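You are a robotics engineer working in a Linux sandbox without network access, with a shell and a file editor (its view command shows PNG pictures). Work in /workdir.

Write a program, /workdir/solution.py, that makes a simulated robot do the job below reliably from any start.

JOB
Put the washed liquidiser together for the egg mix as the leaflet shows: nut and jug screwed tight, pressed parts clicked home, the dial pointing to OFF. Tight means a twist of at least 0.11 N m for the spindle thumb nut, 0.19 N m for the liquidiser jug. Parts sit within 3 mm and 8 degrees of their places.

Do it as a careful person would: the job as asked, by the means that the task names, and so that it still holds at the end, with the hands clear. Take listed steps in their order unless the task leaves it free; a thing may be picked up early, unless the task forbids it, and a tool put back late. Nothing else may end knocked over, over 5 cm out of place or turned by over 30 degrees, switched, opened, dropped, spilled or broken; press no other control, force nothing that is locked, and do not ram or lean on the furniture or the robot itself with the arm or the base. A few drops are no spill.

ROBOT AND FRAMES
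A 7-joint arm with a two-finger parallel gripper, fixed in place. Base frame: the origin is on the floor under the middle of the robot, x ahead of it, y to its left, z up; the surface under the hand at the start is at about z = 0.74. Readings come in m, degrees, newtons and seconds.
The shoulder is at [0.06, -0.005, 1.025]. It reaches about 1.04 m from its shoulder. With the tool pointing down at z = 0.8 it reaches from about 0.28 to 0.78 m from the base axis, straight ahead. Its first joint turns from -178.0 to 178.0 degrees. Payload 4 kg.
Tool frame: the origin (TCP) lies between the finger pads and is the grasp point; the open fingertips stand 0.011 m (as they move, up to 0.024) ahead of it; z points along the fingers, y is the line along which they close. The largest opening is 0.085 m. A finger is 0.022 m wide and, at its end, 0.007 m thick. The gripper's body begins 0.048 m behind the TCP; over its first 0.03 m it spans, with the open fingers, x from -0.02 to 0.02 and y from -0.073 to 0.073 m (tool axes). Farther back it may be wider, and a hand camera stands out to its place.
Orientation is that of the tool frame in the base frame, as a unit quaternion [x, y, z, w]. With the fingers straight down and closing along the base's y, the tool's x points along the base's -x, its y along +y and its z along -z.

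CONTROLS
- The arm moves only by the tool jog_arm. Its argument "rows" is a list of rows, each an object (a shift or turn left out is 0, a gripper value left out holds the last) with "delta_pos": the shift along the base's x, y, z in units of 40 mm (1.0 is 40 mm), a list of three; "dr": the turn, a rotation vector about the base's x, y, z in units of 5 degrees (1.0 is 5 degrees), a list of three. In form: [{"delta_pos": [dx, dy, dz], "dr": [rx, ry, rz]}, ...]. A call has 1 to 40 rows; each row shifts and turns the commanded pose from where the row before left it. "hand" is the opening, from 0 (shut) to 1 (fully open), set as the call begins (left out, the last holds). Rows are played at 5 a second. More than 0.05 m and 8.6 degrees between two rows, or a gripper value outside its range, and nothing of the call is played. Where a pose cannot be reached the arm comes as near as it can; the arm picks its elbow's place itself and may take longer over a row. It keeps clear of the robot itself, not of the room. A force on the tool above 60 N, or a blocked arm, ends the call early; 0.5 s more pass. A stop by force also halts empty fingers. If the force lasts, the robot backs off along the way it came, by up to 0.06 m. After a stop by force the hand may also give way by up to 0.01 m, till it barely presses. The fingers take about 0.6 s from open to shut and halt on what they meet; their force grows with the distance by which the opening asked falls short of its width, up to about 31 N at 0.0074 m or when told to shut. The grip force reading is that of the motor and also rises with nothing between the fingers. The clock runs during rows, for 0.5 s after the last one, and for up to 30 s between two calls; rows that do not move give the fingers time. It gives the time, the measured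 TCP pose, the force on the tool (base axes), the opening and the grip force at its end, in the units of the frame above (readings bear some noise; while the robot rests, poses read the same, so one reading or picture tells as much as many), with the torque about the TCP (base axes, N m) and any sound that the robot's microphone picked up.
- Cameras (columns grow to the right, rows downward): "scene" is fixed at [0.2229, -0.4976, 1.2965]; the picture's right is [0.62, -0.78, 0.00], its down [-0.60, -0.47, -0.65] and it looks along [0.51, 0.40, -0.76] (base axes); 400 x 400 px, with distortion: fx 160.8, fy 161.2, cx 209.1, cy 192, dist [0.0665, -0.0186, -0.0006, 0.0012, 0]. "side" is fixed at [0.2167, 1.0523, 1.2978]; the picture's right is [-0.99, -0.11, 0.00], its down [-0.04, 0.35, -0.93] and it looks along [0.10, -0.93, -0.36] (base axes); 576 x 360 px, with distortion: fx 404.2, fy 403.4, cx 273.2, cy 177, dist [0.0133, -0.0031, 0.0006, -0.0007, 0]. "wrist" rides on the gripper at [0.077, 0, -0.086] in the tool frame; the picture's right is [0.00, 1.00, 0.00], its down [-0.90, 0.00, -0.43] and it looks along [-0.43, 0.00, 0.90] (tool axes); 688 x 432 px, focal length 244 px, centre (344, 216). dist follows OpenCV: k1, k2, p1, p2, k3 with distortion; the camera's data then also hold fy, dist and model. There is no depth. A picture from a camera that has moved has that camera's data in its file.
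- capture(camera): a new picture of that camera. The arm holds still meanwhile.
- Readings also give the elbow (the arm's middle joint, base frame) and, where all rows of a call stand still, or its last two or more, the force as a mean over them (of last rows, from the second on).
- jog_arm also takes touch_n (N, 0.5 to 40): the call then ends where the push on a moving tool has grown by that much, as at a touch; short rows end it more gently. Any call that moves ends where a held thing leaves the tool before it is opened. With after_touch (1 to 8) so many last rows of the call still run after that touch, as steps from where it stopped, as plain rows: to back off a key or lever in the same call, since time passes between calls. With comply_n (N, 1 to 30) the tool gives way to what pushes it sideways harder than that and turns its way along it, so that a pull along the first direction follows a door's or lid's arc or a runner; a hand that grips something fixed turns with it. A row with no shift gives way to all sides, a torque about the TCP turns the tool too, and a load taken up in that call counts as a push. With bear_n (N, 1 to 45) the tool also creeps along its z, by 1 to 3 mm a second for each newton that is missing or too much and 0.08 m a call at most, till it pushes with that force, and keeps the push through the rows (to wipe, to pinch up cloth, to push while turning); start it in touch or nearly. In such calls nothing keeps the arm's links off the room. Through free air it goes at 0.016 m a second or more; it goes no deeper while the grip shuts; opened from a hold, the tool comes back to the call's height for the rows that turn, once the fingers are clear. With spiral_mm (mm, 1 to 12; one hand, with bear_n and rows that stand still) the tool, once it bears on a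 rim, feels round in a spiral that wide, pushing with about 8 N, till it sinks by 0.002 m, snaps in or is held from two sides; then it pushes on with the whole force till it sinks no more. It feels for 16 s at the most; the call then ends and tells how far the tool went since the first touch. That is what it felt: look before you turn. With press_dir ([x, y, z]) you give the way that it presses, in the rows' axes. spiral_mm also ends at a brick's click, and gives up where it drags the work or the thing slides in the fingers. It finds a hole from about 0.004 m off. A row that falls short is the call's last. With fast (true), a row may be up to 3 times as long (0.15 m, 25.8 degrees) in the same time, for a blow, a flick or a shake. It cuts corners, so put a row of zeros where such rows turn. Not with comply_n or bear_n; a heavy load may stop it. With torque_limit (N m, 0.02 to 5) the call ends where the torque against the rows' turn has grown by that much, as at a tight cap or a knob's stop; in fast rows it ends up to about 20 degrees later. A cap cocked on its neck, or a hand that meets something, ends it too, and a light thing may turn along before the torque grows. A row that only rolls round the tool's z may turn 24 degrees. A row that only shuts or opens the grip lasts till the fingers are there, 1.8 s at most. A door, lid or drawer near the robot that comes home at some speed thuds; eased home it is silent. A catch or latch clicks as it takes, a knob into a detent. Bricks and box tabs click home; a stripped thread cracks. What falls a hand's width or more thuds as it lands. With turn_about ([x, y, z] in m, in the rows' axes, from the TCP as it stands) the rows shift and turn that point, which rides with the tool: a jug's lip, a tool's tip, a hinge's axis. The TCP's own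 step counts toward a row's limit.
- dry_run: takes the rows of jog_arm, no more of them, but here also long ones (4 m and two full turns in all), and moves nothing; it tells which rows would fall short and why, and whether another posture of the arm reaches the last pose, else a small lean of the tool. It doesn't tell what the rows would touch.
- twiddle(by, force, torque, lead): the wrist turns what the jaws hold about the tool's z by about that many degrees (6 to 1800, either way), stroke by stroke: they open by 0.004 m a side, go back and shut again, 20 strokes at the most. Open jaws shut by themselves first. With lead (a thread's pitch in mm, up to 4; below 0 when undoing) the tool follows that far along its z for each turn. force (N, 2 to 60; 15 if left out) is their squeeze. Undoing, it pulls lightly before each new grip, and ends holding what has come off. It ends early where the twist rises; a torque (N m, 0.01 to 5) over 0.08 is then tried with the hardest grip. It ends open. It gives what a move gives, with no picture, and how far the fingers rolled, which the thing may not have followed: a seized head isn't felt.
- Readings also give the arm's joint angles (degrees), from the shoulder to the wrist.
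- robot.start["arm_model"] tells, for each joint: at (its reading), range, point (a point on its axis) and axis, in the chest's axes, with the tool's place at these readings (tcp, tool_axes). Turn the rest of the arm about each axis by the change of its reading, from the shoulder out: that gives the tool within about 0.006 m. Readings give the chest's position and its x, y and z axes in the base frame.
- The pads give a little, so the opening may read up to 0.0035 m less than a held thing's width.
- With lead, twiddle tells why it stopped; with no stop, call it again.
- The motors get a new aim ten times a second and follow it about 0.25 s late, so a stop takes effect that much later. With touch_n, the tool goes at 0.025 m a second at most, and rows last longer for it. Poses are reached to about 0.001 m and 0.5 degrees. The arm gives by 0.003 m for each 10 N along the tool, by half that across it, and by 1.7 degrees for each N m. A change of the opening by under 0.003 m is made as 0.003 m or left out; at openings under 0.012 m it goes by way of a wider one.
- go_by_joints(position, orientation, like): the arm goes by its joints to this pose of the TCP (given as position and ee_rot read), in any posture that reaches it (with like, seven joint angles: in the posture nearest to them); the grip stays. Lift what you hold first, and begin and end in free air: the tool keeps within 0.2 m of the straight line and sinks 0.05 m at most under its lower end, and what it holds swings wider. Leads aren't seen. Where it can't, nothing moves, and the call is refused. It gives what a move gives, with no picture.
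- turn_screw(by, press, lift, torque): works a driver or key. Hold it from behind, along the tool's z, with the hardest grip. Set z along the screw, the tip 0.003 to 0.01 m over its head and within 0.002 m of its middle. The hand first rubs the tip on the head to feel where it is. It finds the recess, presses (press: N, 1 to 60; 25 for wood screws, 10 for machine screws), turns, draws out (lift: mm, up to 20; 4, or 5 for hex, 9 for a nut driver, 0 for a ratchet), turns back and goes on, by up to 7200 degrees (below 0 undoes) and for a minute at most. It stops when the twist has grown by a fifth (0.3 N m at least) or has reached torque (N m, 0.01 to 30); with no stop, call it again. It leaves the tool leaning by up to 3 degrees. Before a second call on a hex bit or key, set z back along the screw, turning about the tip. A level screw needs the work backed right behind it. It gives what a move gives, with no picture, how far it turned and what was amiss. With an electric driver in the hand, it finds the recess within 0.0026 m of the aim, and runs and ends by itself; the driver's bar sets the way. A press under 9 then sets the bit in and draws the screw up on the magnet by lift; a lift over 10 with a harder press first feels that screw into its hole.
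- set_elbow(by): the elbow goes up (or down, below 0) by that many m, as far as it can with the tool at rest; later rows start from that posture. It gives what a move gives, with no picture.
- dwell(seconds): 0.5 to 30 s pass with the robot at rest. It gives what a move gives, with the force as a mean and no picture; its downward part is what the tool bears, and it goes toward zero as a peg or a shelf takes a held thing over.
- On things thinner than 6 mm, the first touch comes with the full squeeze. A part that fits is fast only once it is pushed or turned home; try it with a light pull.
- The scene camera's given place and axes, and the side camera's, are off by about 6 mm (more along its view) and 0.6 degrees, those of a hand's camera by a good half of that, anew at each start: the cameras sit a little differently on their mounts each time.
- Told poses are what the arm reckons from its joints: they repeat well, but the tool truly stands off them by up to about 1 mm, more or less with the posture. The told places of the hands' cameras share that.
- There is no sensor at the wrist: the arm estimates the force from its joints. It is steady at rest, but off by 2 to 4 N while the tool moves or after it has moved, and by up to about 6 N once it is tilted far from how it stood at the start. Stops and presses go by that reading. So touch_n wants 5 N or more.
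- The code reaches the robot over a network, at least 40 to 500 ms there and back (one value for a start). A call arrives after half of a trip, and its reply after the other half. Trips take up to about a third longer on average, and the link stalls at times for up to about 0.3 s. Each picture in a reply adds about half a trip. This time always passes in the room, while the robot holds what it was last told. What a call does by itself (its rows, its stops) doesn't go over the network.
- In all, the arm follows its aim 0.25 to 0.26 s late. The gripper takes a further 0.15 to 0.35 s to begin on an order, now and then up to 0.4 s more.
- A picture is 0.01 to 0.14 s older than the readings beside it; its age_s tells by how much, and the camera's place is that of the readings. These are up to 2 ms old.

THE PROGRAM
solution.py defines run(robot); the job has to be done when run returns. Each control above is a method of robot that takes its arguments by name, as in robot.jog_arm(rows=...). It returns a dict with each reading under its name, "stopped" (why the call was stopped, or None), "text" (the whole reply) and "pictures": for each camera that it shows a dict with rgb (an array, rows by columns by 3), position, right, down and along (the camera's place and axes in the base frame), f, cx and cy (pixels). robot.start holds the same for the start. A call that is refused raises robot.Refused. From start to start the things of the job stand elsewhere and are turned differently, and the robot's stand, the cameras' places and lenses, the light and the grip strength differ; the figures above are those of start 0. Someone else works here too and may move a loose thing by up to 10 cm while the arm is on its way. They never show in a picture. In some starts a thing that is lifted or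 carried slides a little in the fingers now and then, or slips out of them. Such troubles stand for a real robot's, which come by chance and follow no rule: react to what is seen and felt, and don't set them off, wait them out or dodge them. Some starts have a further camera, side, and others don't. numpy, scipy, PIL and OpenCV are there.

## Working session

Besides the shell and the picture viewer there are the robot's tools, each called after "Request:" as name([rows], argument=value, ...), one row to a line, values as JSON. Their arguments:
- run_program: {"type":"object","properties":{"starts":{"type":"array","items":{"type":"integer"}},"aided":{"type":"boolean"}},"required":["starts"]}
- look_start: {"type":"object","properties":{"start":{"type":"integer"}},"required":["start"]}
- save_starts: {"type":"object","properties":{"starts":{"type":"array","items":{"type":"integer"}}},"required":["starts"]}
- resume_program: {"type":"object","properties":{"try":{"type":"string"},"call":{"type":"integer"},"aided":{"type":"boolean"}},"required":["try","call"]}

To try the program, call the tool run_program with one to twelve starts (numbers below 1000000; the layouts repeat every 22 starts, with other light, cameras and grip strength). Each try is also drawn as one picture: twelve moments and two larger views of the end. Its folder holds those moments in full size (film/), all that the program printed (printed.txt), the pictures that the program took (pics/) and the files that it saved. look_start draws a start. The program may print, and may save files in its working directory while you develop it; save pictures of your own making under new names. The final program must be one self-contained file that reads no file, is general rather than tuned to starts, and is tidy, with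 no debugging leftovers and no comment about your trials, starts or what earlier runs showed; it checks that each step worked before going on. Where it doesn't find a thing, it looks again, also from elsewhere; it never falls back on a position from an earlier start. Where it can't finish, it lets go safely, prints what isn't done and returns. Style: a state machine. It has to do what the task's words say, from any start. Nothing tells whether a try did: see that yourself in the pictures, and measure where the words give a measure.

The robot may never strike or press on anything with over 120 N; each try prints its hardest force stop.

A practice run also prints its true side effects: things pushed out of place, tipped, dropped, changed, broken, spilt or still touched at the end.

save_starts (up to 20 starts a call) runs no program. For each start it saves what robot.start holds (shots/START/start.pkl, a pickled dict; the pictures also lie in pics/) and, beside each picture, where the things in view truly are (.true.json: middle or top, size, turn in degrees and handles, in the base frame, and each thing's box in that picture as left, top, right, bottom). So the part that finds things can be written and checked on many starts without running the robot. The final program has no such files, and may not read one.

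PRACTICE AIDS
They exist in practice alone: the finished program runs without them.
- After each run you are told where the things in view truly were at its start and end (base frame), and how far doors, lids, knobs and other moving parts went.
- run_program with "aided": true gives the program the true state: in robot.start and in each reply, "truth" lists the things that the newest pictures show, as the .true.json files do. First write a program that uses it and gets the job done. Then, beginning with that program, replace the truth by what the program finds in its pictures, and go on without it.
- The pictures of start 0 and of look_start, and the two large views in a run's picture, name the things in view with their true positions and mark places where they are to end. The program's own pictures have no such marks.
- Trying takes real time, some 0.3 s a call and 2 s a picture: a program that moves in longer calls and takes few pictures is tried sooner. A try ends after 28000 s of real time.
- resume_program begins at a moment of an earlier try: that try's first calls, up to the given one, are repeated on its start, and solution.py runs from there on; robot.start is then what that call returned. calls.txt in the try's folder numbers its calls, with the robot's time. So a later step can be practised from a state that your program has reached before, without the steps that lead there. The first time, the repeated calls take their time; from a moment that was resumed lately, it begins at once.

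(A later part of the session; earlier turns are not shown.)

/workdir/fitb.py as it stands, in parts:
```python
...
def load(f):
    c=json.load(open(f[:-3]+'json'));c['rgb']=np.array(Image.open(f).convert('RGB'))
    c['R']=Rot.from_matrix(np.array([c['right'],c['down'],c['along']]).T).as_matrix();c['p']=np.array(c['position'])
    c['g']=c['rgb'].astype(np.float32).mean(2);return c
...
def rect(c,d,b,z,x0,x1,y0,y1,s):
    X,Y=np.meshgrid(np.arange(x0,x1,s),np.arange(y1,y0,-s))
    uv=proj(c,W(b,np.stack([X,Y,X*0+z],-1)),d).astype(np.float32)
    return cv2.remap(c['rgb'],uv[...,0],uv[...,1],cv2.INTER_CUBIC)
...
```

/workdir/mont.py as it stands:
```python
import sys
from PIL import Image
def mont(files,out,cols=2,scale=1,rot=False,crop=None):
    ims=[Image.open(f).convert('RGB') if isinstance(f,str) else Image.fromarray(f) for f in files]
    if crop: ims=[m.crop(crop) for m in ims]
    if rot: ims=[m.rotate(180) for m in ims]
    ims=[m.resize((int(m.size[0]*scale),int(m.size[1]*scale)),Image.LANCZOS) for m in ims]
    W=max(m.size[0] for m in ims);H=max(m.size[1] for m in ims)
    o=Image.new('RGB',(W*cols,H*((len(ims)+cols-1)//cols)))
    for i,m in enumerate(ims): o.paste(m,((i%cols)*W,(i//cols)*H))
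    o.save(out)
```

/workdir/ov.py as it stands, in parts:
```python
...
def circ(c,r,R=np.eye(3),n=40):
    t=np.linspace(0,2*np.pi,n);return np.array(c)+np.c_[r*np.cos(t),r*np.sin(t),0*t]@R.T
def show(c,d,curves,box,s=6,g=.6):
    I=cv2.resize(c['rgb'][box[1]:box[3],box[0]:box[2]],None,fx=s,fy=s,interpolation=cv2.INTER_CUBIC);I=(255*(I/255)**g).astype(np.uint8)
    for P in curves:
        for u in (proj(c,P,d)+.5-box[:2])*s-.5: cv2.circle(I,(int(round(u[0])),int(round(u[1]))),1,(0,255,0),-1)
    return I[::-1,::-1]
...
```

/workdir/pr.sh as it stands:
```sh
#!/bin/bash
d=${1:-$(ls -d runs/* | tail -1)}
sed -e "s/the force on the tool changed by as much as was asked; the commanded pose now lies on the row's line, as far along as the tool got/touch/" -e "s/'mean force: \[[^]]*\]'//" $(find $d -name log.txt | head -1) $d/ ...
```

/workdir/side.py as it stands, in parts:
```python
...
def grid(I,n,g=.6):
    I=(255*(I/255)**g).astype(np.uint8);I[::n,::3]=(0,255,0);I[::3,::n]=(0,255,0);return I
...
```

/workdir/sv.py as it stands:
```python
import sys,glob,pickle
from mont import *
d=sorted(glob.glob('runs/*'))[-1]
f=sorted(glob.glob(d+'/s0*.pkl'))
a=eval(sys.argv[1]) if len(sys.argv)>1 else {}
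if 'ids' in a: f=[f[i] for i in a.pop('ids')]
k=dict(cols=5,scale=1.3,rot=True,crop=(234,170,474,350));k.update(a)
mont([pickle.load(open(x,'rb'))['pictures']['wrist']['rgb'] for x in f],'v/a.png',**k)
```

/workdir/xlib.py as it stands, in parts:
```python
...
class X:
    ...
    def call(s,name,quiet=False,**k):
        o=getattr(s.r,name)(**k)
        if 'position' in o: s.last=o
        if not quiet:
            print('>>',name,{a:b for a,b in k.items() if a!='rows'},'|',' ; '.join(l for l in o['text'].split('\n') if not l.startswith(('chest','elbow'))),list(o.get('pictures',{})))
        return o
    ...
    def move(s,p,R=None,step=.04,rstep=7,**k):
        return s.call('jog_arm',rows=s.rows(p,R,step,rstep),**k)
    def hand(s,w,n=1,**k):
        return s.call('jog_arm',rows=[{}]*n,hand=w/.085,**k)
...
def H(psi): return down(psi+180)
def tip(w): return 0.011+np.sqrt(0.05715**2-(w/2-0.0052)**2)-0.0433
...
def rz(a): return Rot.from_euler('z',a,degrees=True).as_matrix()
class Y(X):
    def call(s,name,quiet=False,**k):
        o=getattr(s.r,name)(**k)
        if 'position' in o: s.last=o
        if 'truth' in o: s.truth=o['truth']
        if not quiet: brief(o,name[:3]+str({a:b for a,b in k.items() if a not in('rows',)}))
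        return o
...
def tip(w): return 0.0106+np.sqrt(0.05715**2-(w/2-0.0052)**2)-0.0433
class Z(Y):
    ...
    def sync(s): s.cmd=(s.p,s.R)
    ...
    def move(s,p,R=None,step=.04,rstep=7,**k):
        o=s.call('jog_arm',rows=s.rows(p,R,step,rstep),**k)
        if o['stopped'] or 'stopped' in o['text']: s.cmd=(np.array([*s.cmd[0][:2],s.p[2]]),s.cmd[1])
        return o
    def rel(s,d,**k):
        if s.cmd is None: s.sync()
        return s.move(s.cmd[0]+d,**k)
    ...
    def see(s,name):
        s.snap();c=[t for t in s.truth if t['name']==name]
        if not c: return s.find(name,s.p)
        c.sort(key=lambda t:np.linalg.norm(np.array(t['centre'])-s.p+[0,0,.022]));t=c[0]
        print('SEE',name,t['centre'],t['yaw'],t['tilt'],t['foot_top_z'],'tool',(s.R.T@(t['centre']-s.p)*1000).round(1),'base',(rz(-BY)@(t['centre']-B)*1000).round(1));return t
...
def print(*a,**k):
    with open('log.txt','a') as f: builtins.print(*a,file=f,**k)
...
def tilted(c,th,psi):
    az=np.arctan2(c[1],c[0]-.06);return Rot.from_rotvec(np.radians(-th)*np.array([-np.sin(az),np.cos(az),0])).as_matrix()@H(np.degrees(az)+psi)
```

View /workdir/v/a.png

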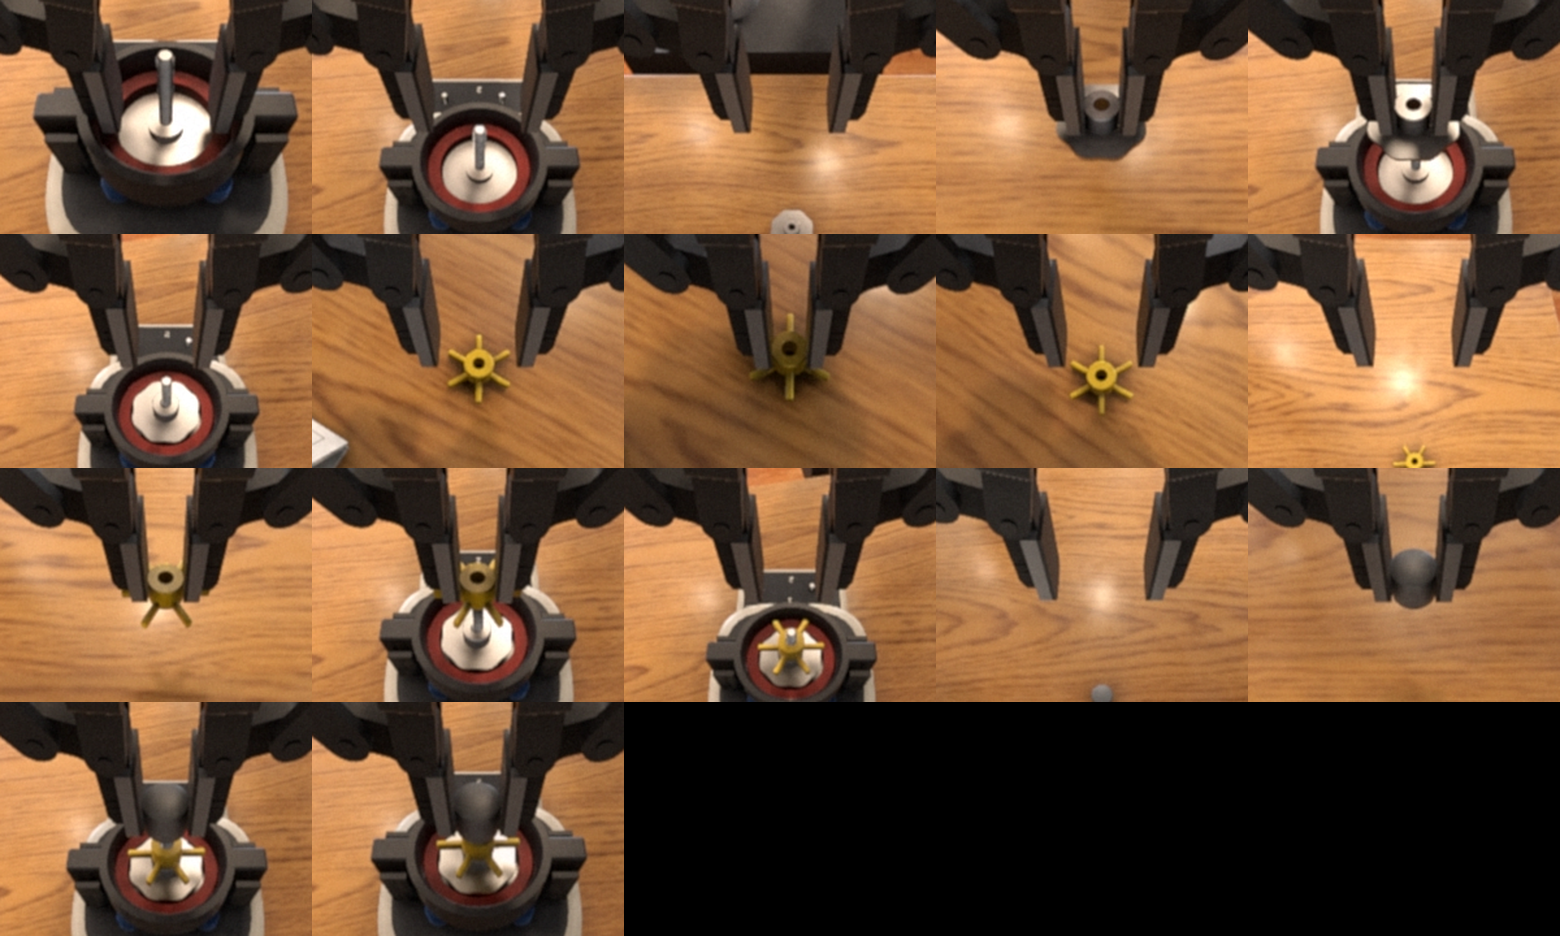

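```bash
cd /workdir
cat > e5.py <<'E'
def run(robot):
    x=Z(robot)
    x.call('twiddle',by=360,lead=2,torque=.15);x.see('spindle thumb nut');print(x.last['joint angles'])
    for i in range(3):
        o=x.call('twiddle',by=720,lead=2,torque=.15);x.see('spindle thumb nut');x.see('jug collar');print(x.last['joint angles'],o['stopped'],list(o))
    x.sync();x.hand(0,2)
    for i in range(6): x.move(x.cmd[0],rz(-2)@x.cmd[1]);x.see('spindle thumb nut')
    x.hand(.03);x.rel([0,0,.1])
    c=np.array([.746,-.275,.74])-.018*np.array([np.cos(np.radians(62)),np.sin(np.radians(62)),0])
    x.hand(.085);x.move(c+[-.07,.03,.24],H(-22));x.see('liquidiser jug')
    x.move(c+[0,0,.17],tilted(c,10,0));x.see('liquidiser jug')
    x.move(c+[0,0,.2],tilted(c,30,90));x.see('liquidiser jug')
    x.move(c+[0,0,.2],tilted(c,30,150));x.see('liquidiser jug')
    x.move(c+[-.04,0,.2],tilted(c,30,150));x.see('liquidiser jug')
    x.move(c+[0,0,.2],tilted(c,30,70));x.move(c+[0,0,.2],tilted(c,10,0))
E
cat xlib.py e5.py > solution.py
```

```text
(no output)
```

Request:
resume_program(try="010_start3", call=234, aided=true)

```text
start 3: the program ran to its end; ended at 662 s after 39 calls; force stops 0; side effects: none; picture: runs/011_start3/film.png
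truly, at the start (base frame, m): liquidiser base middle [0.477, -0.225, 0.798], turned -102.0 degrees; jug collar middle [0.556, 0.191, 0.765], turned 174.0 degrees; seal ring middle [0.663, 0.17, 0.744], turned -97.0 degrees; frothing disc middle [0.394, 0.091, 0.746], turned -81.0 degrees; egg beater star middle [0.721, 0.406, 0.746], turned 91.0 degrees; drive gear middle [0.611, -0.061, 0.746], turned 35.0 degrees; rubber buffer middle [0.389, 0.201, 0.746], turned 135.0 degrees; rubber buffer middle [0.609, 0.258, 0.746], turned 49.0 degrees; rubber buffer middle [0.418, 0.33, 0.746], turned 155.0 degrees; rubber buffer middle [0.54, -0.032, 0.746], turned -123.0 degrees; spindle thumb nut middle [0.684, 0.314, 0.748], turned -105.0 degrees; liquidiser jug middle [0.746, -0.275, 0.806], turned 62.0 degrees; jug lid middle [0.542, -0.417, 0.754], turned 111.0 degrees; filler stopper middle [0.616, -0.525, 0.752], turned -75.0 degrees; speed dial middle [0.654, -0.156, 0.749], turned 30.0 degrees
truly, at the end (base frame, m): liquidiser base middle [0.477, -0.225, 0.798], turned -102.0 degrees; jug collar middle [0.507, -0.231, 0.863], turned -103.0 degrees; seal ring middle [0.507, -0.232, 0.847], turned -115.0 degrees; frothing disc middle [0.507, -0.231, 0.857], turned -94.0 degrees; egg beater star middle [0.506, -0.231, 0.87], turned 78.0 degrees; drive gear middle [0.611, -0.061, 0.746], turned 35.0 degrees; spindle thumb nut middle [0.507, -0.231, 0.885], turned -146.0 degrees; liquidiser jug middle [0.746, -0.275, 0.806], turned 62.0 degrees; jug lid middle [0.542, -0.417, 0.754], turned 111.0 degrees; filler stopper middle [0.616, -0.525, 0.752], turned -75.0 degrees; speed dial middle [0.654, -0.156, 0.749], turned 30.0 degrees; pulse button middle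 [0.766, -0.092, 0.747], turned -161.0 degrees
```

```bash
cd /workdir; ./pr.sh "" 450 | head -26; python3 sv.py "dict(ids=[-5,-4,-3,-1],cols=4,scale=1.3,crop=(200,0,500,360))"; d=$(ls -d runs/*|tail -1); tail -1 $d/calls.txt
```

```text
twi{'by': 360, 'lead': 2, 'torque': 0.15} t 457.9 [0.506, -0.2314, 0.9085] F [1.0, -0.4, 1.2] T [0.01, 0.06, -0.06] w 0.0293 0.0 [, 'fingers rolled: 360.0', 'strokes: 3']
SEE spindle thumb nut [0.507, -0.231, 0.89] -117.0 0 [0.881, 0.898] tool [-0.8  0.5 18.5] base [ -1.2   0.2 150. ]
[-0.8, 38.7, 45.6, 88.2, -29.8, 65.8, -138.9]
twi{'by': 720, 'lead': 2, 'torque': 0.15} t 516.0 [0.5059, -0.2311, 0.9074] F [-1.0, -1.6, 0.8] T [0.2, -0.2, -0.03] w 0.0293 0.1 [, 'fingers rolled: 720.0', 'strokes: 5']
SEE spindle thumb nut [0.507, -0.231, 0.888] -118.0 0 [0.879, 0.896] tool [-0.8  0.3 19.4] base [ -1.2   0.2 148. ]
SEE jug collar [0.507, -0.231, 0.863] -103.0 0 [0.838, 0.888] tool [-0.5  0.4 44.4] base [ -1.2   0.2 123. ]
[0.8, 39.0, 48.0, 89.1, -31.4, 65.3, -138.2] None ['stopped', 'text', 'time', 'position', 'ee_rot', 'force', 'mean force', 'ft_torque', 'width', 'grip_force', 'joint angles', 'elbow', 'chest position', 'chest axes', 'fingers rolled', 'strokes', 'truth', 'pictures']
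twi{'by': 720, 'lead': 2, 'torque': 0.15} t 574.7 [0.5047, -0.2301, 0.9072] F [-1.4, -1.5, 0.3] T [0.23, -0.28, -0.1] w 0.0293 0.1 [, 'fingers rolled: 720.0', 'strokes: 5']
SEE spindle thumb nut [0.506, -0.23, 0.886] -118.0 0 [0.877, 0.894] tool [-0.8  0.6 21.2] base [ -1.9  -1.  146. ]
SEE jug collar [0.506, -0.23, 0.863] -102.0 0 [0.838, 0.888] tool [-0.4  0.8 44.2] base [ -1.9  -1.  123. ]
[2.0, 38.9, 49.2, 90.1, -31.8, 64.5, -138.2] None ['stopped', 'text', 'time', 'position', 'ee_rot', 'force', 'mean force', 'ft_torque', 'width', 'grip_force', 'joint angles', 'elbow', 'chest position', 'chest axes', 'fingers rolled', 'strokes', 'truth', 'pictures']
twi{'by': 720, 'lead': 2, 'torque': 0.15} t 615.6 [0.5059, -0.2307, 0.9085] F [1.3, 0.7, 0.1] T [-0.31, 0.0, -0.15] w 0.0293 0.1 [, 'fingers rolled: 362.0', 'strokes: 4', 'stopped: the twist at the wrist rose to the torque asked for']
SEE spindle thumb nut [0.507, -0.231, 0.885] -135.0 0 [0.876, 0.893] tool [-0.6 -0.5 23.5] base [ -1.2   0.2 145. ]
SEE jug collar [0.507, -0.231, 0.863] -101.0 0 [0.838, 0.888] tool [-0.3 -0.1 45.5] base [ -1.2   0.2 123. ]
[-4.0, 36.1, 38.4, 89.3, -24.7, 62.3, -101.5] the twist at the wrist rose to the torque asked for ['stopped', 'text', 'time', 'position', 'ee_rot', 'force', 'mean force', 'ft_torque', 'width', 'grip_force', 'joint angles', 'elbow', 'chest position', 'chest axes', 'fingers rolled', 'strokes', 'truth', 'pictures']
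jog{'hand': 0.0} t 618.7 [0.5059, -0.2307, 0.9085] F [1.5, 0.8, 0.3] T [-0.27, 0.02, -0.17] w 0.0197 42.6 []
jog{} t 619.9 [0.5057, -0.2308, 0.9085] F [-0.8, 0.1, 1.4] T [-0.28, -0.23, 0.1] w 0.0197 42.6 []
SEE spindle thumb nut [0.507, -0.23, 0.885] -137.0 0 [0.876, 0.893] tool [-1.3  0.4 23.5] base [ -2.1  -0.  145. ]
jog{} t 621.8 [0.506, -0.2308, 0.9085] F [0.2, -1.2, 0.9] T [0.0, -0.22, 0.22] w 0.0197 42.7 []
SEE spindle thumb nut [0.507, -0.23, 0.885] -138.0 0 [0.876, 0.893] tool [-1.   0.6 23.5] base [ -2.1  -0.  145. ]
jog{} t 623.6 [0.5059, -0.2308, 0.9085] F [0.3, -0.6, 0.4] T [-0.13, -0.17, 0.1] w 0.0197 43.2 []
SEE spindle thumb nut [0.507, -0.23, 0.885] -140.0 0 [0.876, 0.893] tool [-1.1  0.6 23.5] base [ -2.1  -0.  145. ]
jog{} t 625.4 [0.506, -0.2305, 0.9085] F [-0.9, 0.3, -1.6] T [-0.29, -0.28, 0.05] w 0.0197 43.5 []
SEE spindle thumb nut [0.507, -0.23, 0.885] -142.0 0 [0.876, 0.893] tool [-0.9  0.4 23.5] base [ -2.1  -0.  145. ]
jog{} t 627.2 [0.506, -0.2306, 0.9085] F [-1.5, 0.0, -0.8] T [-0.18, -0.31, 0.08] w 0.0197 43.2 []
SEE spindle thumb nut [0.507, -0.23, 0.885] -144.0 0 [0.876, 0.893] tool [-0.9  0.5 23.5] base [ -2.1  -0.  145. ]
273 662.2 s jog_arm
```

View /workdir/v/a.png

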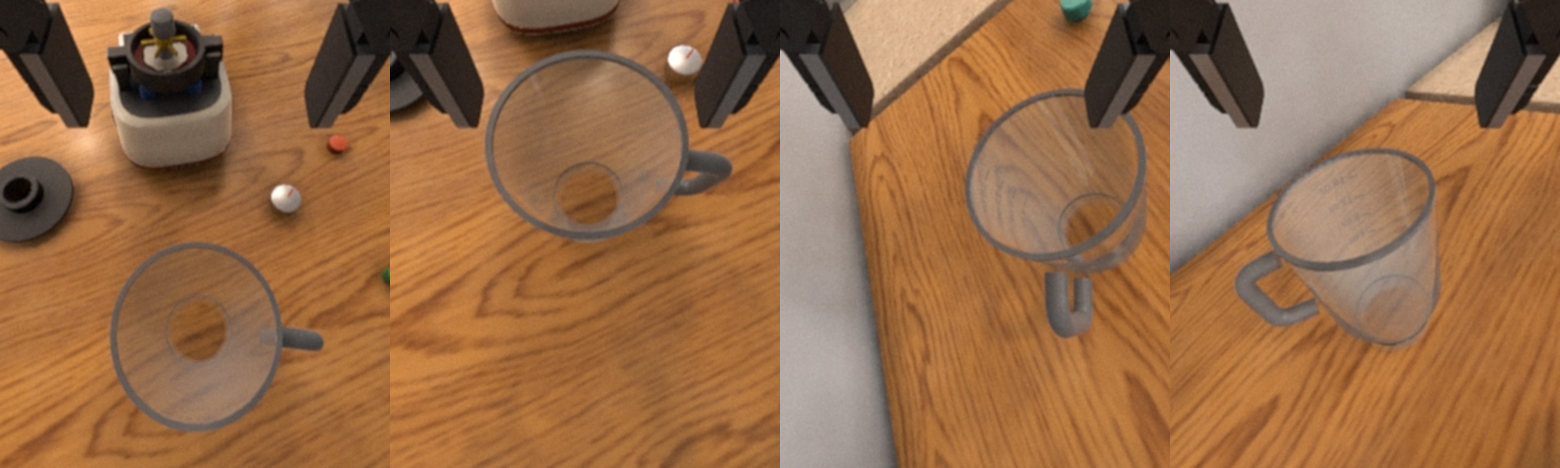

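```bash
cd /workdir
grep -n twiddle runs/011_start3/calls.txt
cat > e5.py <<'E'
def run(robot):
    x=Z(robot);x.sync();x.move([.5066,-.2315,.9045])
    for tq in (.1,.15,.2,.25,.3,.4,.5):
        o=x.call('twiddle',by=120,lead=1,torque=tq);x.see('spindle thumb nut')
    x.sync();x.hand(0,2)
    for i in range(12): x.move(x.cmd[0],rz(-8)@x.cmd[1])
    x.see('spindle thumb nut');x.see('liquidiser base')
    x.hand(.03)
    for i in range(6): x.move(x.cmd[0],rz(-8 if i else 50)@x.cmd[1])
E
cat xlib.py e5.py > solution.py
```

```text
235:235 457.9 s twiddle
237:237 516.0 s twiddle
240:240 574.7 s twiddle
243:243 615.6 s twiddle
```

Request:
resume_program(try="011_start3", call=243, aided=true)

```text
start 3: the program ran to its end; ended at 743 s after 37 calls; force stops 0; side effects: none; picture: runs/012_start3/film.png
truly, at the start (base frame, m): liquidiser base middle [0.477, -0.225, 0.798], turned -102.0 degrees; jug collar middle [0.556, 0.191, 0.765], turned 174.0 degrees; seal ring middle [0.663, 0.17, 0.744], turned -97.0 degrees; frothing disc middle [0.394, 0.091, 0.746], turned -81.0 degrees; egg beater star middle [0.721, 0.406, 0.746], turned 91.0 degrees; drive gear middle [0.611, -0.061, 0.746], turned 35.0 degrees; rubber buffer middle [0.389, 0.201, 0.746], turned 135.0 degrees; rubber buffer middle [0.609, 0.258, 0.746], turned 49.0 degrees; rubber buffer middle [0.418, 0.33, 0.746], turned 155.0 degrees; rubber buffer middle [0.54, -0.032, 0.746], turned -123.0 degrees; spindle thumb nut middle [0.684, 0.314, 0.748], turned -105.0 degrees; liquidiser jug middle [0.746, -0.275, 0.806], turned 62.0 degrees; jug lid middle [0.542, -0.417, 0.754], turned 111.0 degrees; filler stopper middle [0.616, -0.525, 0.752], turned -75.0 degrees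; speed dial middle [0.654, -0.156, 0.749], turned 30.0 degrees
truly, at the end (base frame, m): liquidiser base middle [0.477, -0.225, 0.798], turned -102.0 degrees; jug collar middle [0.506, -0.233, 0.863], turned -102.0 degrees; seal ring middle [0.506, -0.234, 0.847], turned -114.0 degrees; frothing disc middle [0.505, -0.234, 0.857], turned -93.0 degrees; egg beater star middle [0.505, -0.233, 0.87], turned 76.0 degrees; drive gear middle [0.611, -0.061, 0.746], turned 35.0 degrees; rubber buffer middle [0.484, -0.211, 0.831], turned 128.0 degrees; rubber buffer middle [0.534, -0.214, 0.832], turned -44.0 degrees; spindle thumb nut middle [0.506, -0.233, 0.885], turned -166.0 degrees; liquidiser jug middle [0.746, -0.275, 0.806], turned 62.0 degrees; jug lid middle [0.542, -0.417, 0.754], turned 111.0 degrees; filler stopper middle [0.616, -0.525, 0.752], turned -75.0 degrees; speed dial middle [0.654, -0.156, 0.749], turned 30.0 degrees; pulse button middle [0.766, -0.092, 0.747], turned -161.0 degrees
```

```bash
cd /workdir; ./pr.sh "" 450 | sed 's/tool \[.*//'
```

```text
jog{} t 616.7 [0.5067, -0.2311, 0.9042] F [0.0, -0.5, 1.0] T [-0.05, -0.1, 0.0] w 0.0293 0.1 []
twi{'by': 120, 'lead': 1, 'torque': 0.1} t 628.4 [0.5063, -0.2309, 0.9046] F [-0.2, -1.2, 1.6] T [0.1, -0.17, -0.07] w 0.0293 0.1 [, 'fingers rolled: 2.0', 'strokes: 2', 'stopped: the twist at the wrist rose to the torque asked for']
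SEE spindle thumb nut [0.507, -0.231, 0.885] -139.0 0 [0.876, 0.893] 
twi{'by': 120, 'lead': 1, 'torque': 0.15} t 641.0 [0.5064, -0.2315, 0.9047] F [-1.7, -0.1, -0.3] T [-0.07, -0.34, 0.02] w 0.0293 0.0 [, 'fingers rolled: 3.0', 'strokes: 2', 'stopped: the twist at the wrist rose to the torque asked for']
SEE spindle thumb nut [0.507, -0.232, 0.885] -141.0 0 [0.876, 0.893] 
twi{'by': 120, 'lead': 1, 'torque': 0.2} t 653.8 [0.5064, -0.2325, 0.9046] F [-1.0, -0.8, 1.3] T [-0.08, -0.33, -0.12] w 0.0293 0.1 [, 'fingers rolled: 2.0', 'strokes: 2', 'stopped: the twist at the wrist rose to the torque asked for']
SEE spindle thumb nut [0.507, -0.232, 0.885] -147.0 0 [0.876, 0.893] 
twi{'by': 120, 'lead': 1, 'torque': 0.25} t 666.3 [0.5066, -0.2329, 0.9046] F [-0.3, -1.0, 0.3] T [-0.13, -0.12, -0.18] w 0.0293 0.1 [, 'fingers rolled: 3.0', 'strokes: 2', 'stopped: the twist at the wrist rose to the torque asked for']
SEE spindle thumb nut [0.507, -0.233, 0.885] -153.0 0 [0.876, 0.893] 
twi{'by': 120, 'lead': 1, 'torque': 0.3} t 679.0 [0.5064, -0.2334, 0.9042] F [-1.0, 0.3, -0.7] T [-0.03, -0.33, -0.15] w 0.0293 0.0 [, 'fingers rolled: 3.0', 'strokes: 2', 'stopped: the twist at the wrist rose to the torque asked for']
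SEE spindle thumb nut [0.507, -0.233, 0.885] -155.0 0 [0.876, 0.893] 
twi{'by': 120, 'lead': 1, 'torque': 0.4} t 691.9 [0.5071, -0.2328, 0.9045] F [-1.3, 0.5, -0.8] T [-0.35, -0.3, -0.08] w 0.0296 0.1 [, 'fingers rolled: 2.0', 'strokes: 2', 'stopped: the twist at the wrist rose to the torque asked for']
SEE spindle thumb nut [0.507, -0.233, 0.885] -156.0 0 [0.876, 0.893] 
twi{'by': 120, 'lead': 1, 'torque': 0.5} t 710.8 [0.506, -0.2326, 0.9048] F [0.3, -0.4, -0.8] T [-0.14, -0.2, -0.06] w 0.0304 0.0 [, 'fingers rolled: 120.0', 'strokes: 2']
SEE spindle thumb nut [0.507, -0.233, 0.885] -162.0 0 [0.876, 0.893] 
jog{'hand': 0.0} t 713.5 [0.506, -0.2326, 0.9049] F [0.1, -0.2, -0.6] T [-0.13, -0.2, -0.03] w 0.0197 42.5 []
jog{} t 714.8 [0.5061, -0.2325, 0.9049] F [-0.9, -0.3, 0.0] T [-0.22, -0.24, 0.17] w 0.02 43.1 []
jog{} t 716.2 [0.5061, -0.2325, 0.9048] F [-1.0, -0.8, 0.1] T [0.14, -0.27, 0.3] w 0.02 42.7 []
jog{} t 717.5 [0.506, -0.2324, 0.9049] F [2.4, -1.5, -0.6] T [0.09, -0.09, 0.07] w 0.0197 42.3 []
jog{} t 718.9 [0.5059, -0.2318, 0.9047] F [0.4, 0.3, 1.0] T [0.13, -0.08, 0.27] w 0.0197 42.4 []
jog{} t 720.3 [0.5059, -0.2322, 0.9048] F [-0.4, -1.2, -0.4] T [0.06, -0.27, 0.39] w 0.0197 42.6 []
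jog{} t 721.9 [0.5062, -0.2321, 0.9049] F [-1.1, 1.9, 2.2] T [-0.01, -0.16, 0.03] w 0.0197 43.0 []
jog{} t 723.2 [0.5061, -0.2319, 0.9049] F [-1.3, 2.3, 3.2] T [-0.06, -0.29, 0.28] w 0.02 43.0 []
jog{} t 724.8 [0.5061, -0.2329, 0.9057] F [-1.1, -0.6, 4.0] T [0.0, -0.25, 0.06] w 0.02 42.8 []
jog{} t 726.0 [0.5059, -0.2322, 0.9054] F [2.5, -1.9, 4.1] T [0.01, -0.51, 0.05] w 0.02 42.9 ['out of reach, approached as far as the arm can: row 1 (row 1: joint 6, 7 at its end (1 is at the shoulder); short by 0.001 m and 4.0 degrees)']
jog{} t 727.1 [0.5054, -0.2318, 0.9054] F [3.5, -1.1, 5.1] T [0.11, -0.6, 0.04] w 0.02 43.1 ['out of reach, approached as far as the arm can: row 1 (row 1: joint 6, 7 at its end (1 is at the shoulder); short by 0.001 m and 4.0 degrees)']
jog{} t 728.3 [0.505, -0.2317, 0.9055] F [3.6, 0.1, 4.8] T [-0.01, -0.68, 0.14] w 0.02 43.2 ['out of reach, approached as far as the arm can: row 1 (row 1: joint 6, 7 at its end (1 is at the shoulder); short by 0.001 m and 4.0 degrees)']
jog{} t 729.5 [0.5047, -0.2315, 0.9054] F [4.6, 0.0, 4.5] T [0.03, -0.65, 0.18] w 0.02 43.1 ['out of reach, approached as far as the arm can: row 1 (row 1: joint 6, 7 at its end (1 is at the shoulder); short by 0.001 m and 4.0 degrees)']
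SEE spindle thumb nut [0.505, -0.233, 0.885] -166.0 1 [0.877, 0.894] 
SEE liquidiser base [0.477, -0.225, 0.798] -102.0 0 [0.74, 0.856] 
jog{'hand': 0.3529411764705882} t 732.8 [0.5045, -0.2315, 0.9052] F [-1.5, -0.6, 1.9] T [-0.03, -0.47, -0.04] w 0.0299 0.0 []
jog{} t 735.4 [0.5019, -0.2323, 0.9043] F [-0.4, -0.8, -0.3] T [-0.1, -0.25, -0.04] w 0.0299 0.0 []
jog{} t 736.9 [0.5017, -0.2325, 0.9045] F [-1.5, 0.0, 1.1] T [-0.22, -0.41, -0.09] w 0.0299 0.1 []
jog{} t 738.2 [0.5018, -0.2322, 0.9046] F [-1.6, -0.6, 1.1] T [-0.1, -0.4, -0.11] w 0.0299 0.1 []
jog{} t 739.6 [0.5021, -0.2322, 0.9043] F [0.0, 0.6, 0.2] T [-0.14, -0.08, -0.15] w 0.0299 0.0 []
jog{} t 741.0 [0.502, -0.232, 0.9046] F [-0.9, 0.7, 0.6] T [-0.32, -0.14, -0.23] w 0.0299 0.1 []
jog{} t 742.4 [0.502, -0.2323, 0.9046] F [-0.5, -0.7, -0.9] T [-0.05, -0.32, 0.01] w 0.0299 0.0 []
```

```bash
cd /workdir
cat > e5.py <<'E'
def run(robot):
    x=Z(robot);x.sync();J='liquidiser jug'
    c=np.array([.746,-.275,.74])-.018*np.array([np.cos(np.radians(62)),np.sin(np.radians(62)),0])
    R=tilted(c,5,0);x.hand(.06);x.move(c+[0,0,.16]-R[:,2]*tip(.072),R);x.see(J);x.move(c+[0,0,.132-.014]-R[:,2]*tip(.072),R,touch_n=6,step=.005)
    for w in (.068,.072,.076,.085): x.hand(w,2);x.see(J)
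    x.rel([0,0,.02]);x.see(J)
    x.rel([-.07,.02,.05]);x.rel([-.05,0,.1]);x.see(J)
    R2=rz(-120)@R
    x.move(B+[0,0,.17+.132-.014]-R2[:,2]*tip(.072),R2);x.see(J);print(x.last['joint angles'])
    x.rel([0,0,-.04]);t=x.see(J)
    a=np.radians(t['yaw']);e=(np.array(t['centre'])-.018*np.array([np.cos(a),np.sin(a),0])-B)*[1,1,0];print(e)
    x.rel([0,0,-.03],touch_n=6,step=.002);x.see(J)
    for i in range(6):
        x.move(x.cmd[0],rz(-30)@x.cmd[1],torque_limit=.3,bear_n=4,rstep=5);print(x.last['joint angles']);x.see(J)
        if x.last['stopped']: break
E
cat xlib.py e5.py > solution.py
cat > t.py <<'E'
from side import *
import pickle
def ld(f):
    o=pickle.load(open(f,'rb'));c=o['pictures']['wrist'];c['o']=o
    c['R']=Rot.from_matrix(np.array([c['right'],c['down'],c['along']]).T).as_matrix();c['p']=np.array(c['position']);c['g']=c['rgb'].astype(np.float32).mean(2);return c
if __name__=='__main__':
  x=np.load('fit3.npy');d=x[3:9]
  C=[ld(f) for f in sorted(glob.glob('runs/011_start3/s0*.pkl'))[-5:]]
  P=np.array([.746,-.275])-.018*np.array([np.cos(np.radians(62)),np.sin(np.radians(62))])
  from ov import circ,show
  prof=[(0,.029),(.012,.029),(.03,.038),(.06,.042),(.1,.046),(.132,.049)]
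  mont([grid(rect(C[0],d,[*P,np.radians(62)],.132,-.06,.1,-.08,.08,.01/32),32)]+[show(C[i],d,[circ([*P,.74+z],r,n=70) for z,r in prof],b,3) for i,b in ((4,(280,80,460,250)),(2,(200,90,370,300)))],'v/b.png',3)
E
python3 t.py
```

```text
(no output)
```

Request:
resume_program(try="011_start3", call=273, aided=true)

```text
start 3: the program ran to its end; ended at 716 s after 35 calls; force stops 0; side effects: none; picture: runs/013_start3/film.png
truly, at the start (base frame, m): liquidiser base middle [0.477, -0.225, 0.798], turned -102.0 degrees; jug collar middle [0.556, 0.191, 0.765], turned 174.0 degrees; seal ring middle [0.663, 0.17, 0.744], turned -97.0 degrees; frothing disc middle [0.394, 0.091, 0.746], turned -81.0 degrees; egg beater star middle [0.721, 0.406, 0.746], turned 91.0 degrees; drive gear middle [0.611, -0.061, 0.746], turned 35.0 degrees; rubber buffer middle [0.389, 0.201, 0.746], turned 135.0 degrees; rubber buffer middle [0.609, 0.258, 0.746], turned 49.0 degrees; rubber buffer middle [0.418, 0.33, 0.746], turned 155.0 degrees; rubber buffer middle [0.54, -0.032, 0.746], turned -123.0 degrees; spindle thumb nut middle [0.684, 0.314, 0.748], turned -105.0 degrees; liquidiser jug middle [0.746, -0.275, 0.806], turned 62.0 degrees; jug lid middle [0.542, -0.417, 0.754], turned 111.0 degrees; filler stopper middle [0.616, -0.525, 0.752], turned -75.0 degrees; speed dial middle [0.654, -0.156, 0.749], turned 30.0 degrees
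truly, at the end (base frame, m): liquidiser base middle [0.477, -0.225, 0.798], turned -102.0 degrees; jug collar middle [0.507, -0.231, 0.863], turned -103.0 degrees; seal ring middle [0.507, -0.232, 0.847], turned -115.0 degrees; frothing disc middle [0.507, -0.231, 0.857], turned -94.0 degrees; egg beater star middle [0.506, -0.231, 0.87], turned 78.0 degrees; drive gear middle [0.611, -0.061, 0.746], turned 35.0 degrees; spindle thumb nut middle [0.507, -0.231, 0.885], turned -146.0 degrees; liquidiser jug middle [0.731, -0.269, 0.806], turned 63.0 degrees; jug lid middle [0.542, -0.417, 0.754], turned 111.0 degrees; filler stopper middle [0.616, -0.525, 0.752], turned -75.0 degrees; speed dial middle [0.654, -0.156, 0.749], turned 30.0 degrees; pulse button middle [0.766, -0.092, 0.747], turned -161.0 degrees
```

```bash
cd /workdir; ./pr.sh "" 350 ; python3 sv.py "dict(ids=[4,5,8,9],cols=4,scale=1,crop=(154,100,534,400))"
```

```text
jog{'hand': 0.7058823529411764} t 663.8 [0.7377, -0.29, 0.94] F [-1.7, 0.5, 1.9] T [-0.23, -0.38, -0.12] w 0.06 0.1 []
jog{} t 665.4 [0.7357, -0.2908, 0.916] F [-0.4, -2.4, 0.9] T [0.02, -0.15, -0.07] w 0.06 0.2 []
SEE liquidiser jug [0.746, -0.275, 0.806] 62.0 0 [0.74, 0.872] tool [ -6.8 -18.3 109.9] base [ -6.9 243.1  66. ]
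jog{'touch_n': 6} t 669.6 [0.7355, -0.29, 0.8728] F [-1.5, 0.1, 0.5] T [-0.03, -0.25, -0.1] w 0.06 0.0 []
jog{'hand': 0.8} t 671.4 [0.7357, -0.2903, 0.8717] F [-0.7, -0.1, -2.6] T [-0.08, -0.17, -0.16] w 0.0676 0.1 []
SEE liquidiser jug [0.745, -0.275, 0.806] 62.0 1 [0.74, 0.873] tool [ -3.2 -17.6  65.7] base [ -6.7 242.1  66. ]
jog{'hand': 0.8470588235294116} t 673.9 [0.7359, -0.2903, 0.8722] F [-0.4, -0.2, -2.5] T [-0.11, -0.15, -0.08] w 0.0725 0.0 []
SEE liquidiser jug [0.744, -0.274, 0.808] 62.0 2 [0.74, 0.876] tool [ -4.6 -18.2  64. ] base [ -7.4 241.   68. ]
jog{'hand': 0.8941176470588235} t 676.4 [0.736, -0.2904, 0.872] F [-0.6, -0.8, -2.5] T [-0.01, -0.21, -0.13] w 0.0768 0.1 []
SEE liquidiser jug [0.742, -0.274, 0.809] 62.0 4 [0.739, 0.878] tool [ -6.5 -17.5  62.7] base [ -7. 239.  69.]
jog{'hand': 1.0} t 678.9 [0.7363, -0.2904, 0.8742] F [-1.3, -0.4, 2.7] T [-0.03, -0.28, -0.23] w 0.0873 0.0 []
SEE liquidiser jug [0.732, -0.27, 0.807] 63.0 2 [0.739, 0.874] tool [-18.  -17.1  65.9] base [ -8.9 228.4  67. ]
jog{} t 681.5 [0.7359, -0.29, 0.8939] F [-0.4, -2.9, -0.7] T [0.33, -0.15, -0.14] w 0.0853 0.0 []
SEE liquidiser jug [0.731, -0.269, 0.806] 63.0 0 [0.74, 0.872] tool [-20.4 -17.4  86.4] base [ -9.7 227.2  66. ]
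jog{} t 684.7 [0.6668, -0.271, 0.9431] F [-0.4, 0.7, -0.2] T [-0.38, -0.15, -0.03] w 0.0853 0.0 []
jog{} t 686.5 [0.6161, -0.271, 1.0434] F [0.3, -0.1, 1.1] T [0.05, 0.0, -0.1] w 0.0853 0.0 []
SEE liquidiser jug [0.731, -0.269, 0.806] 63.0 0 [0.74, 0.872] tool [ 83.1 -47.1 245.8] base [ -9.7 227.2  66. ]
jog{} t 691.7 [0.5081, -0.2307, 1.0436] F [0.2, -0.5, -0.6] T [-0.02, 0.03, 0.03] w 0.0853 0.1 []
SEE liquidiser jug [0.731, -0.269, 0.806] 63.0 0 [0.74, 0.872] tool [-176.4 -161.7  224.4] base [ -9.7 227.2  66. ]
[2.4, 34.1, 50.8, 70.0, -20.8, 87.6, -99.3]
jog{} t 694.3 [0.5085, -0.2305, 1.0039] F [-0.4, 1.4, 0.9] T [-0.54, -0.12, -0.02] w 0.0853 0.1 []
SEE liquidiser jug [0.731, -0.269, 0.806] 63.0 0 [0.74, 0.872] tool [-172.5 -162.5  184.4] base [ -9.7 227.2  66. ]
[ 0.21622817 -0.05293812  0.        ]
jog{'touch_n': 6} t 699.0 [0.5084, -0.2311, 0.9734] F [0.5, 1.0, 0.2] T [-0.28, 0.06, -0.08] w 0.0853 0.0 []
SEE liquidiser jug [0.731, -0.269, 0.806] 63.0 0 [0.74, 0.872] tool [-170.2 -162.2  154. ] base [ -9.7 227.2  66. ]
jog{'torque_limit': 0.3, 'bear_n': 4} t 701.8 [0.5082, -0.231, 0.9668] F [0.3, -0.8, 0.2] T [-0.01, -0.05, -0.19] w 0.0853 0.1 []
[4.0, 40.6, 55.5, 77.7, -28.5, 80.8, -123.0]
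SEE liquidiser jug [0.731, -0.269, 0.806] 63.0 0 [0.74, 0.872] tool [-230.1  -61.9  142.1] base [ -9.7 227.2  66. ]
jog{'torque_limit': 0.3, 'bear_n': 4} t 705.5 [0.5068, -0.2312, 0.9543] F [1.4, -0.1, -0.2] T [-0.1, 0.01, 0.11] w 0.0853 0.0 []
[4.3, 44.0, 61.0, 78.1, -35.1, 83.5, -147.5]
SEE liquidiser jug [0.731, -0.269, 0.806] 63.0 0 [0.74, 0.872] tool [-232.9   54.4  128.3] base [ -9.7 227.2  66. ]
jog{'torque_limit': 0.3, 'bear_n': 4} t 708.3 [0.5058, -0.2307, 0.9463] F [1.1, 0.9, 0.6] T [-0.2, 0.05, -0.1] w 0.0853 0.1 []
[4.8, 46.5, 66.4, 79.7, -41.5, 85.6, -172.0]
SEE liquidiser jug [0.731, -0.269, 0.806] 63.0 0 [0.74, 0.872] tool [-177.6  157.   125.3] base [ -9.7 227.2  66. ]
jog{'torque_limit': 0.3, 'bear_n': 4} t 711.0 [0.505, -0.2294, 0.9394] F [-0.2, 0.1, 0.7] T [-0.09, -0.2, -0.05] w 0.0853 0.0 ['out of reach, approached as far as the arm can: row 5 (row 5: joint 6, 7 at its end (1 is at the shoulder); short by 0.0 m and 1.0 degrees)']
[7.8, 70.8, 106.2, 82.4, -71.8, 112.7, -176.5]
SEE liquidiser jug [0.731, -0.269, 0.806] 63.0 0 [0.74, 0.872] tool [-101.1  210.9  125.5] base [ -9.7 227.2  66. ]
jog{'torque_limit': 0.3, 'bear_n': 4} t 712.8 [0.5035, -0.2306, 0.9394] F [-1.5, -0.5, 0.7] T [0.01, -0.38, 0.05] w 0.0853 0.1 ['out of reach, approached as far as the arm can: row 1 (row 1: joint 6, 7 at its end (1 is at the shoulder); short by 0.0 m and 5.0 degrees)']
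[6.7, 73.8, 110.6, 82.5, -75.0, 116.8, -175.5]
SEE liquidiser jug [0.731, -0.269, 0.806] 63.0 0 [0.74, 0.872] tool [-98.6 213.6 125.2] base [ -9.7 227.2  66. ]
jog{'torque_limit': 0.3, 'bear_n': 4} t 714.7 [0.5026, -0.23, 0.9385] F [-1.0, -0.5, 1.4] T [-0.2, -0.27, 0.06] w 0.0853 0.0 ['out of reach, approached as far as the arm can: row 1 (row 1: joint 6, 7 at its end (1 is at the shoulder); short by 0.0 m and 5.0 degrees)']
[6.9, 73.8, 110.6, 82.9, -75.0, 116.7, -175.3]
SEE liquidiser jug [0.731, -0.269, 0.806] 63.0 0 [0.74, 0.872] tool [-99.3 214.3 124.3] base [ -9.7 227.2  66. ]
```

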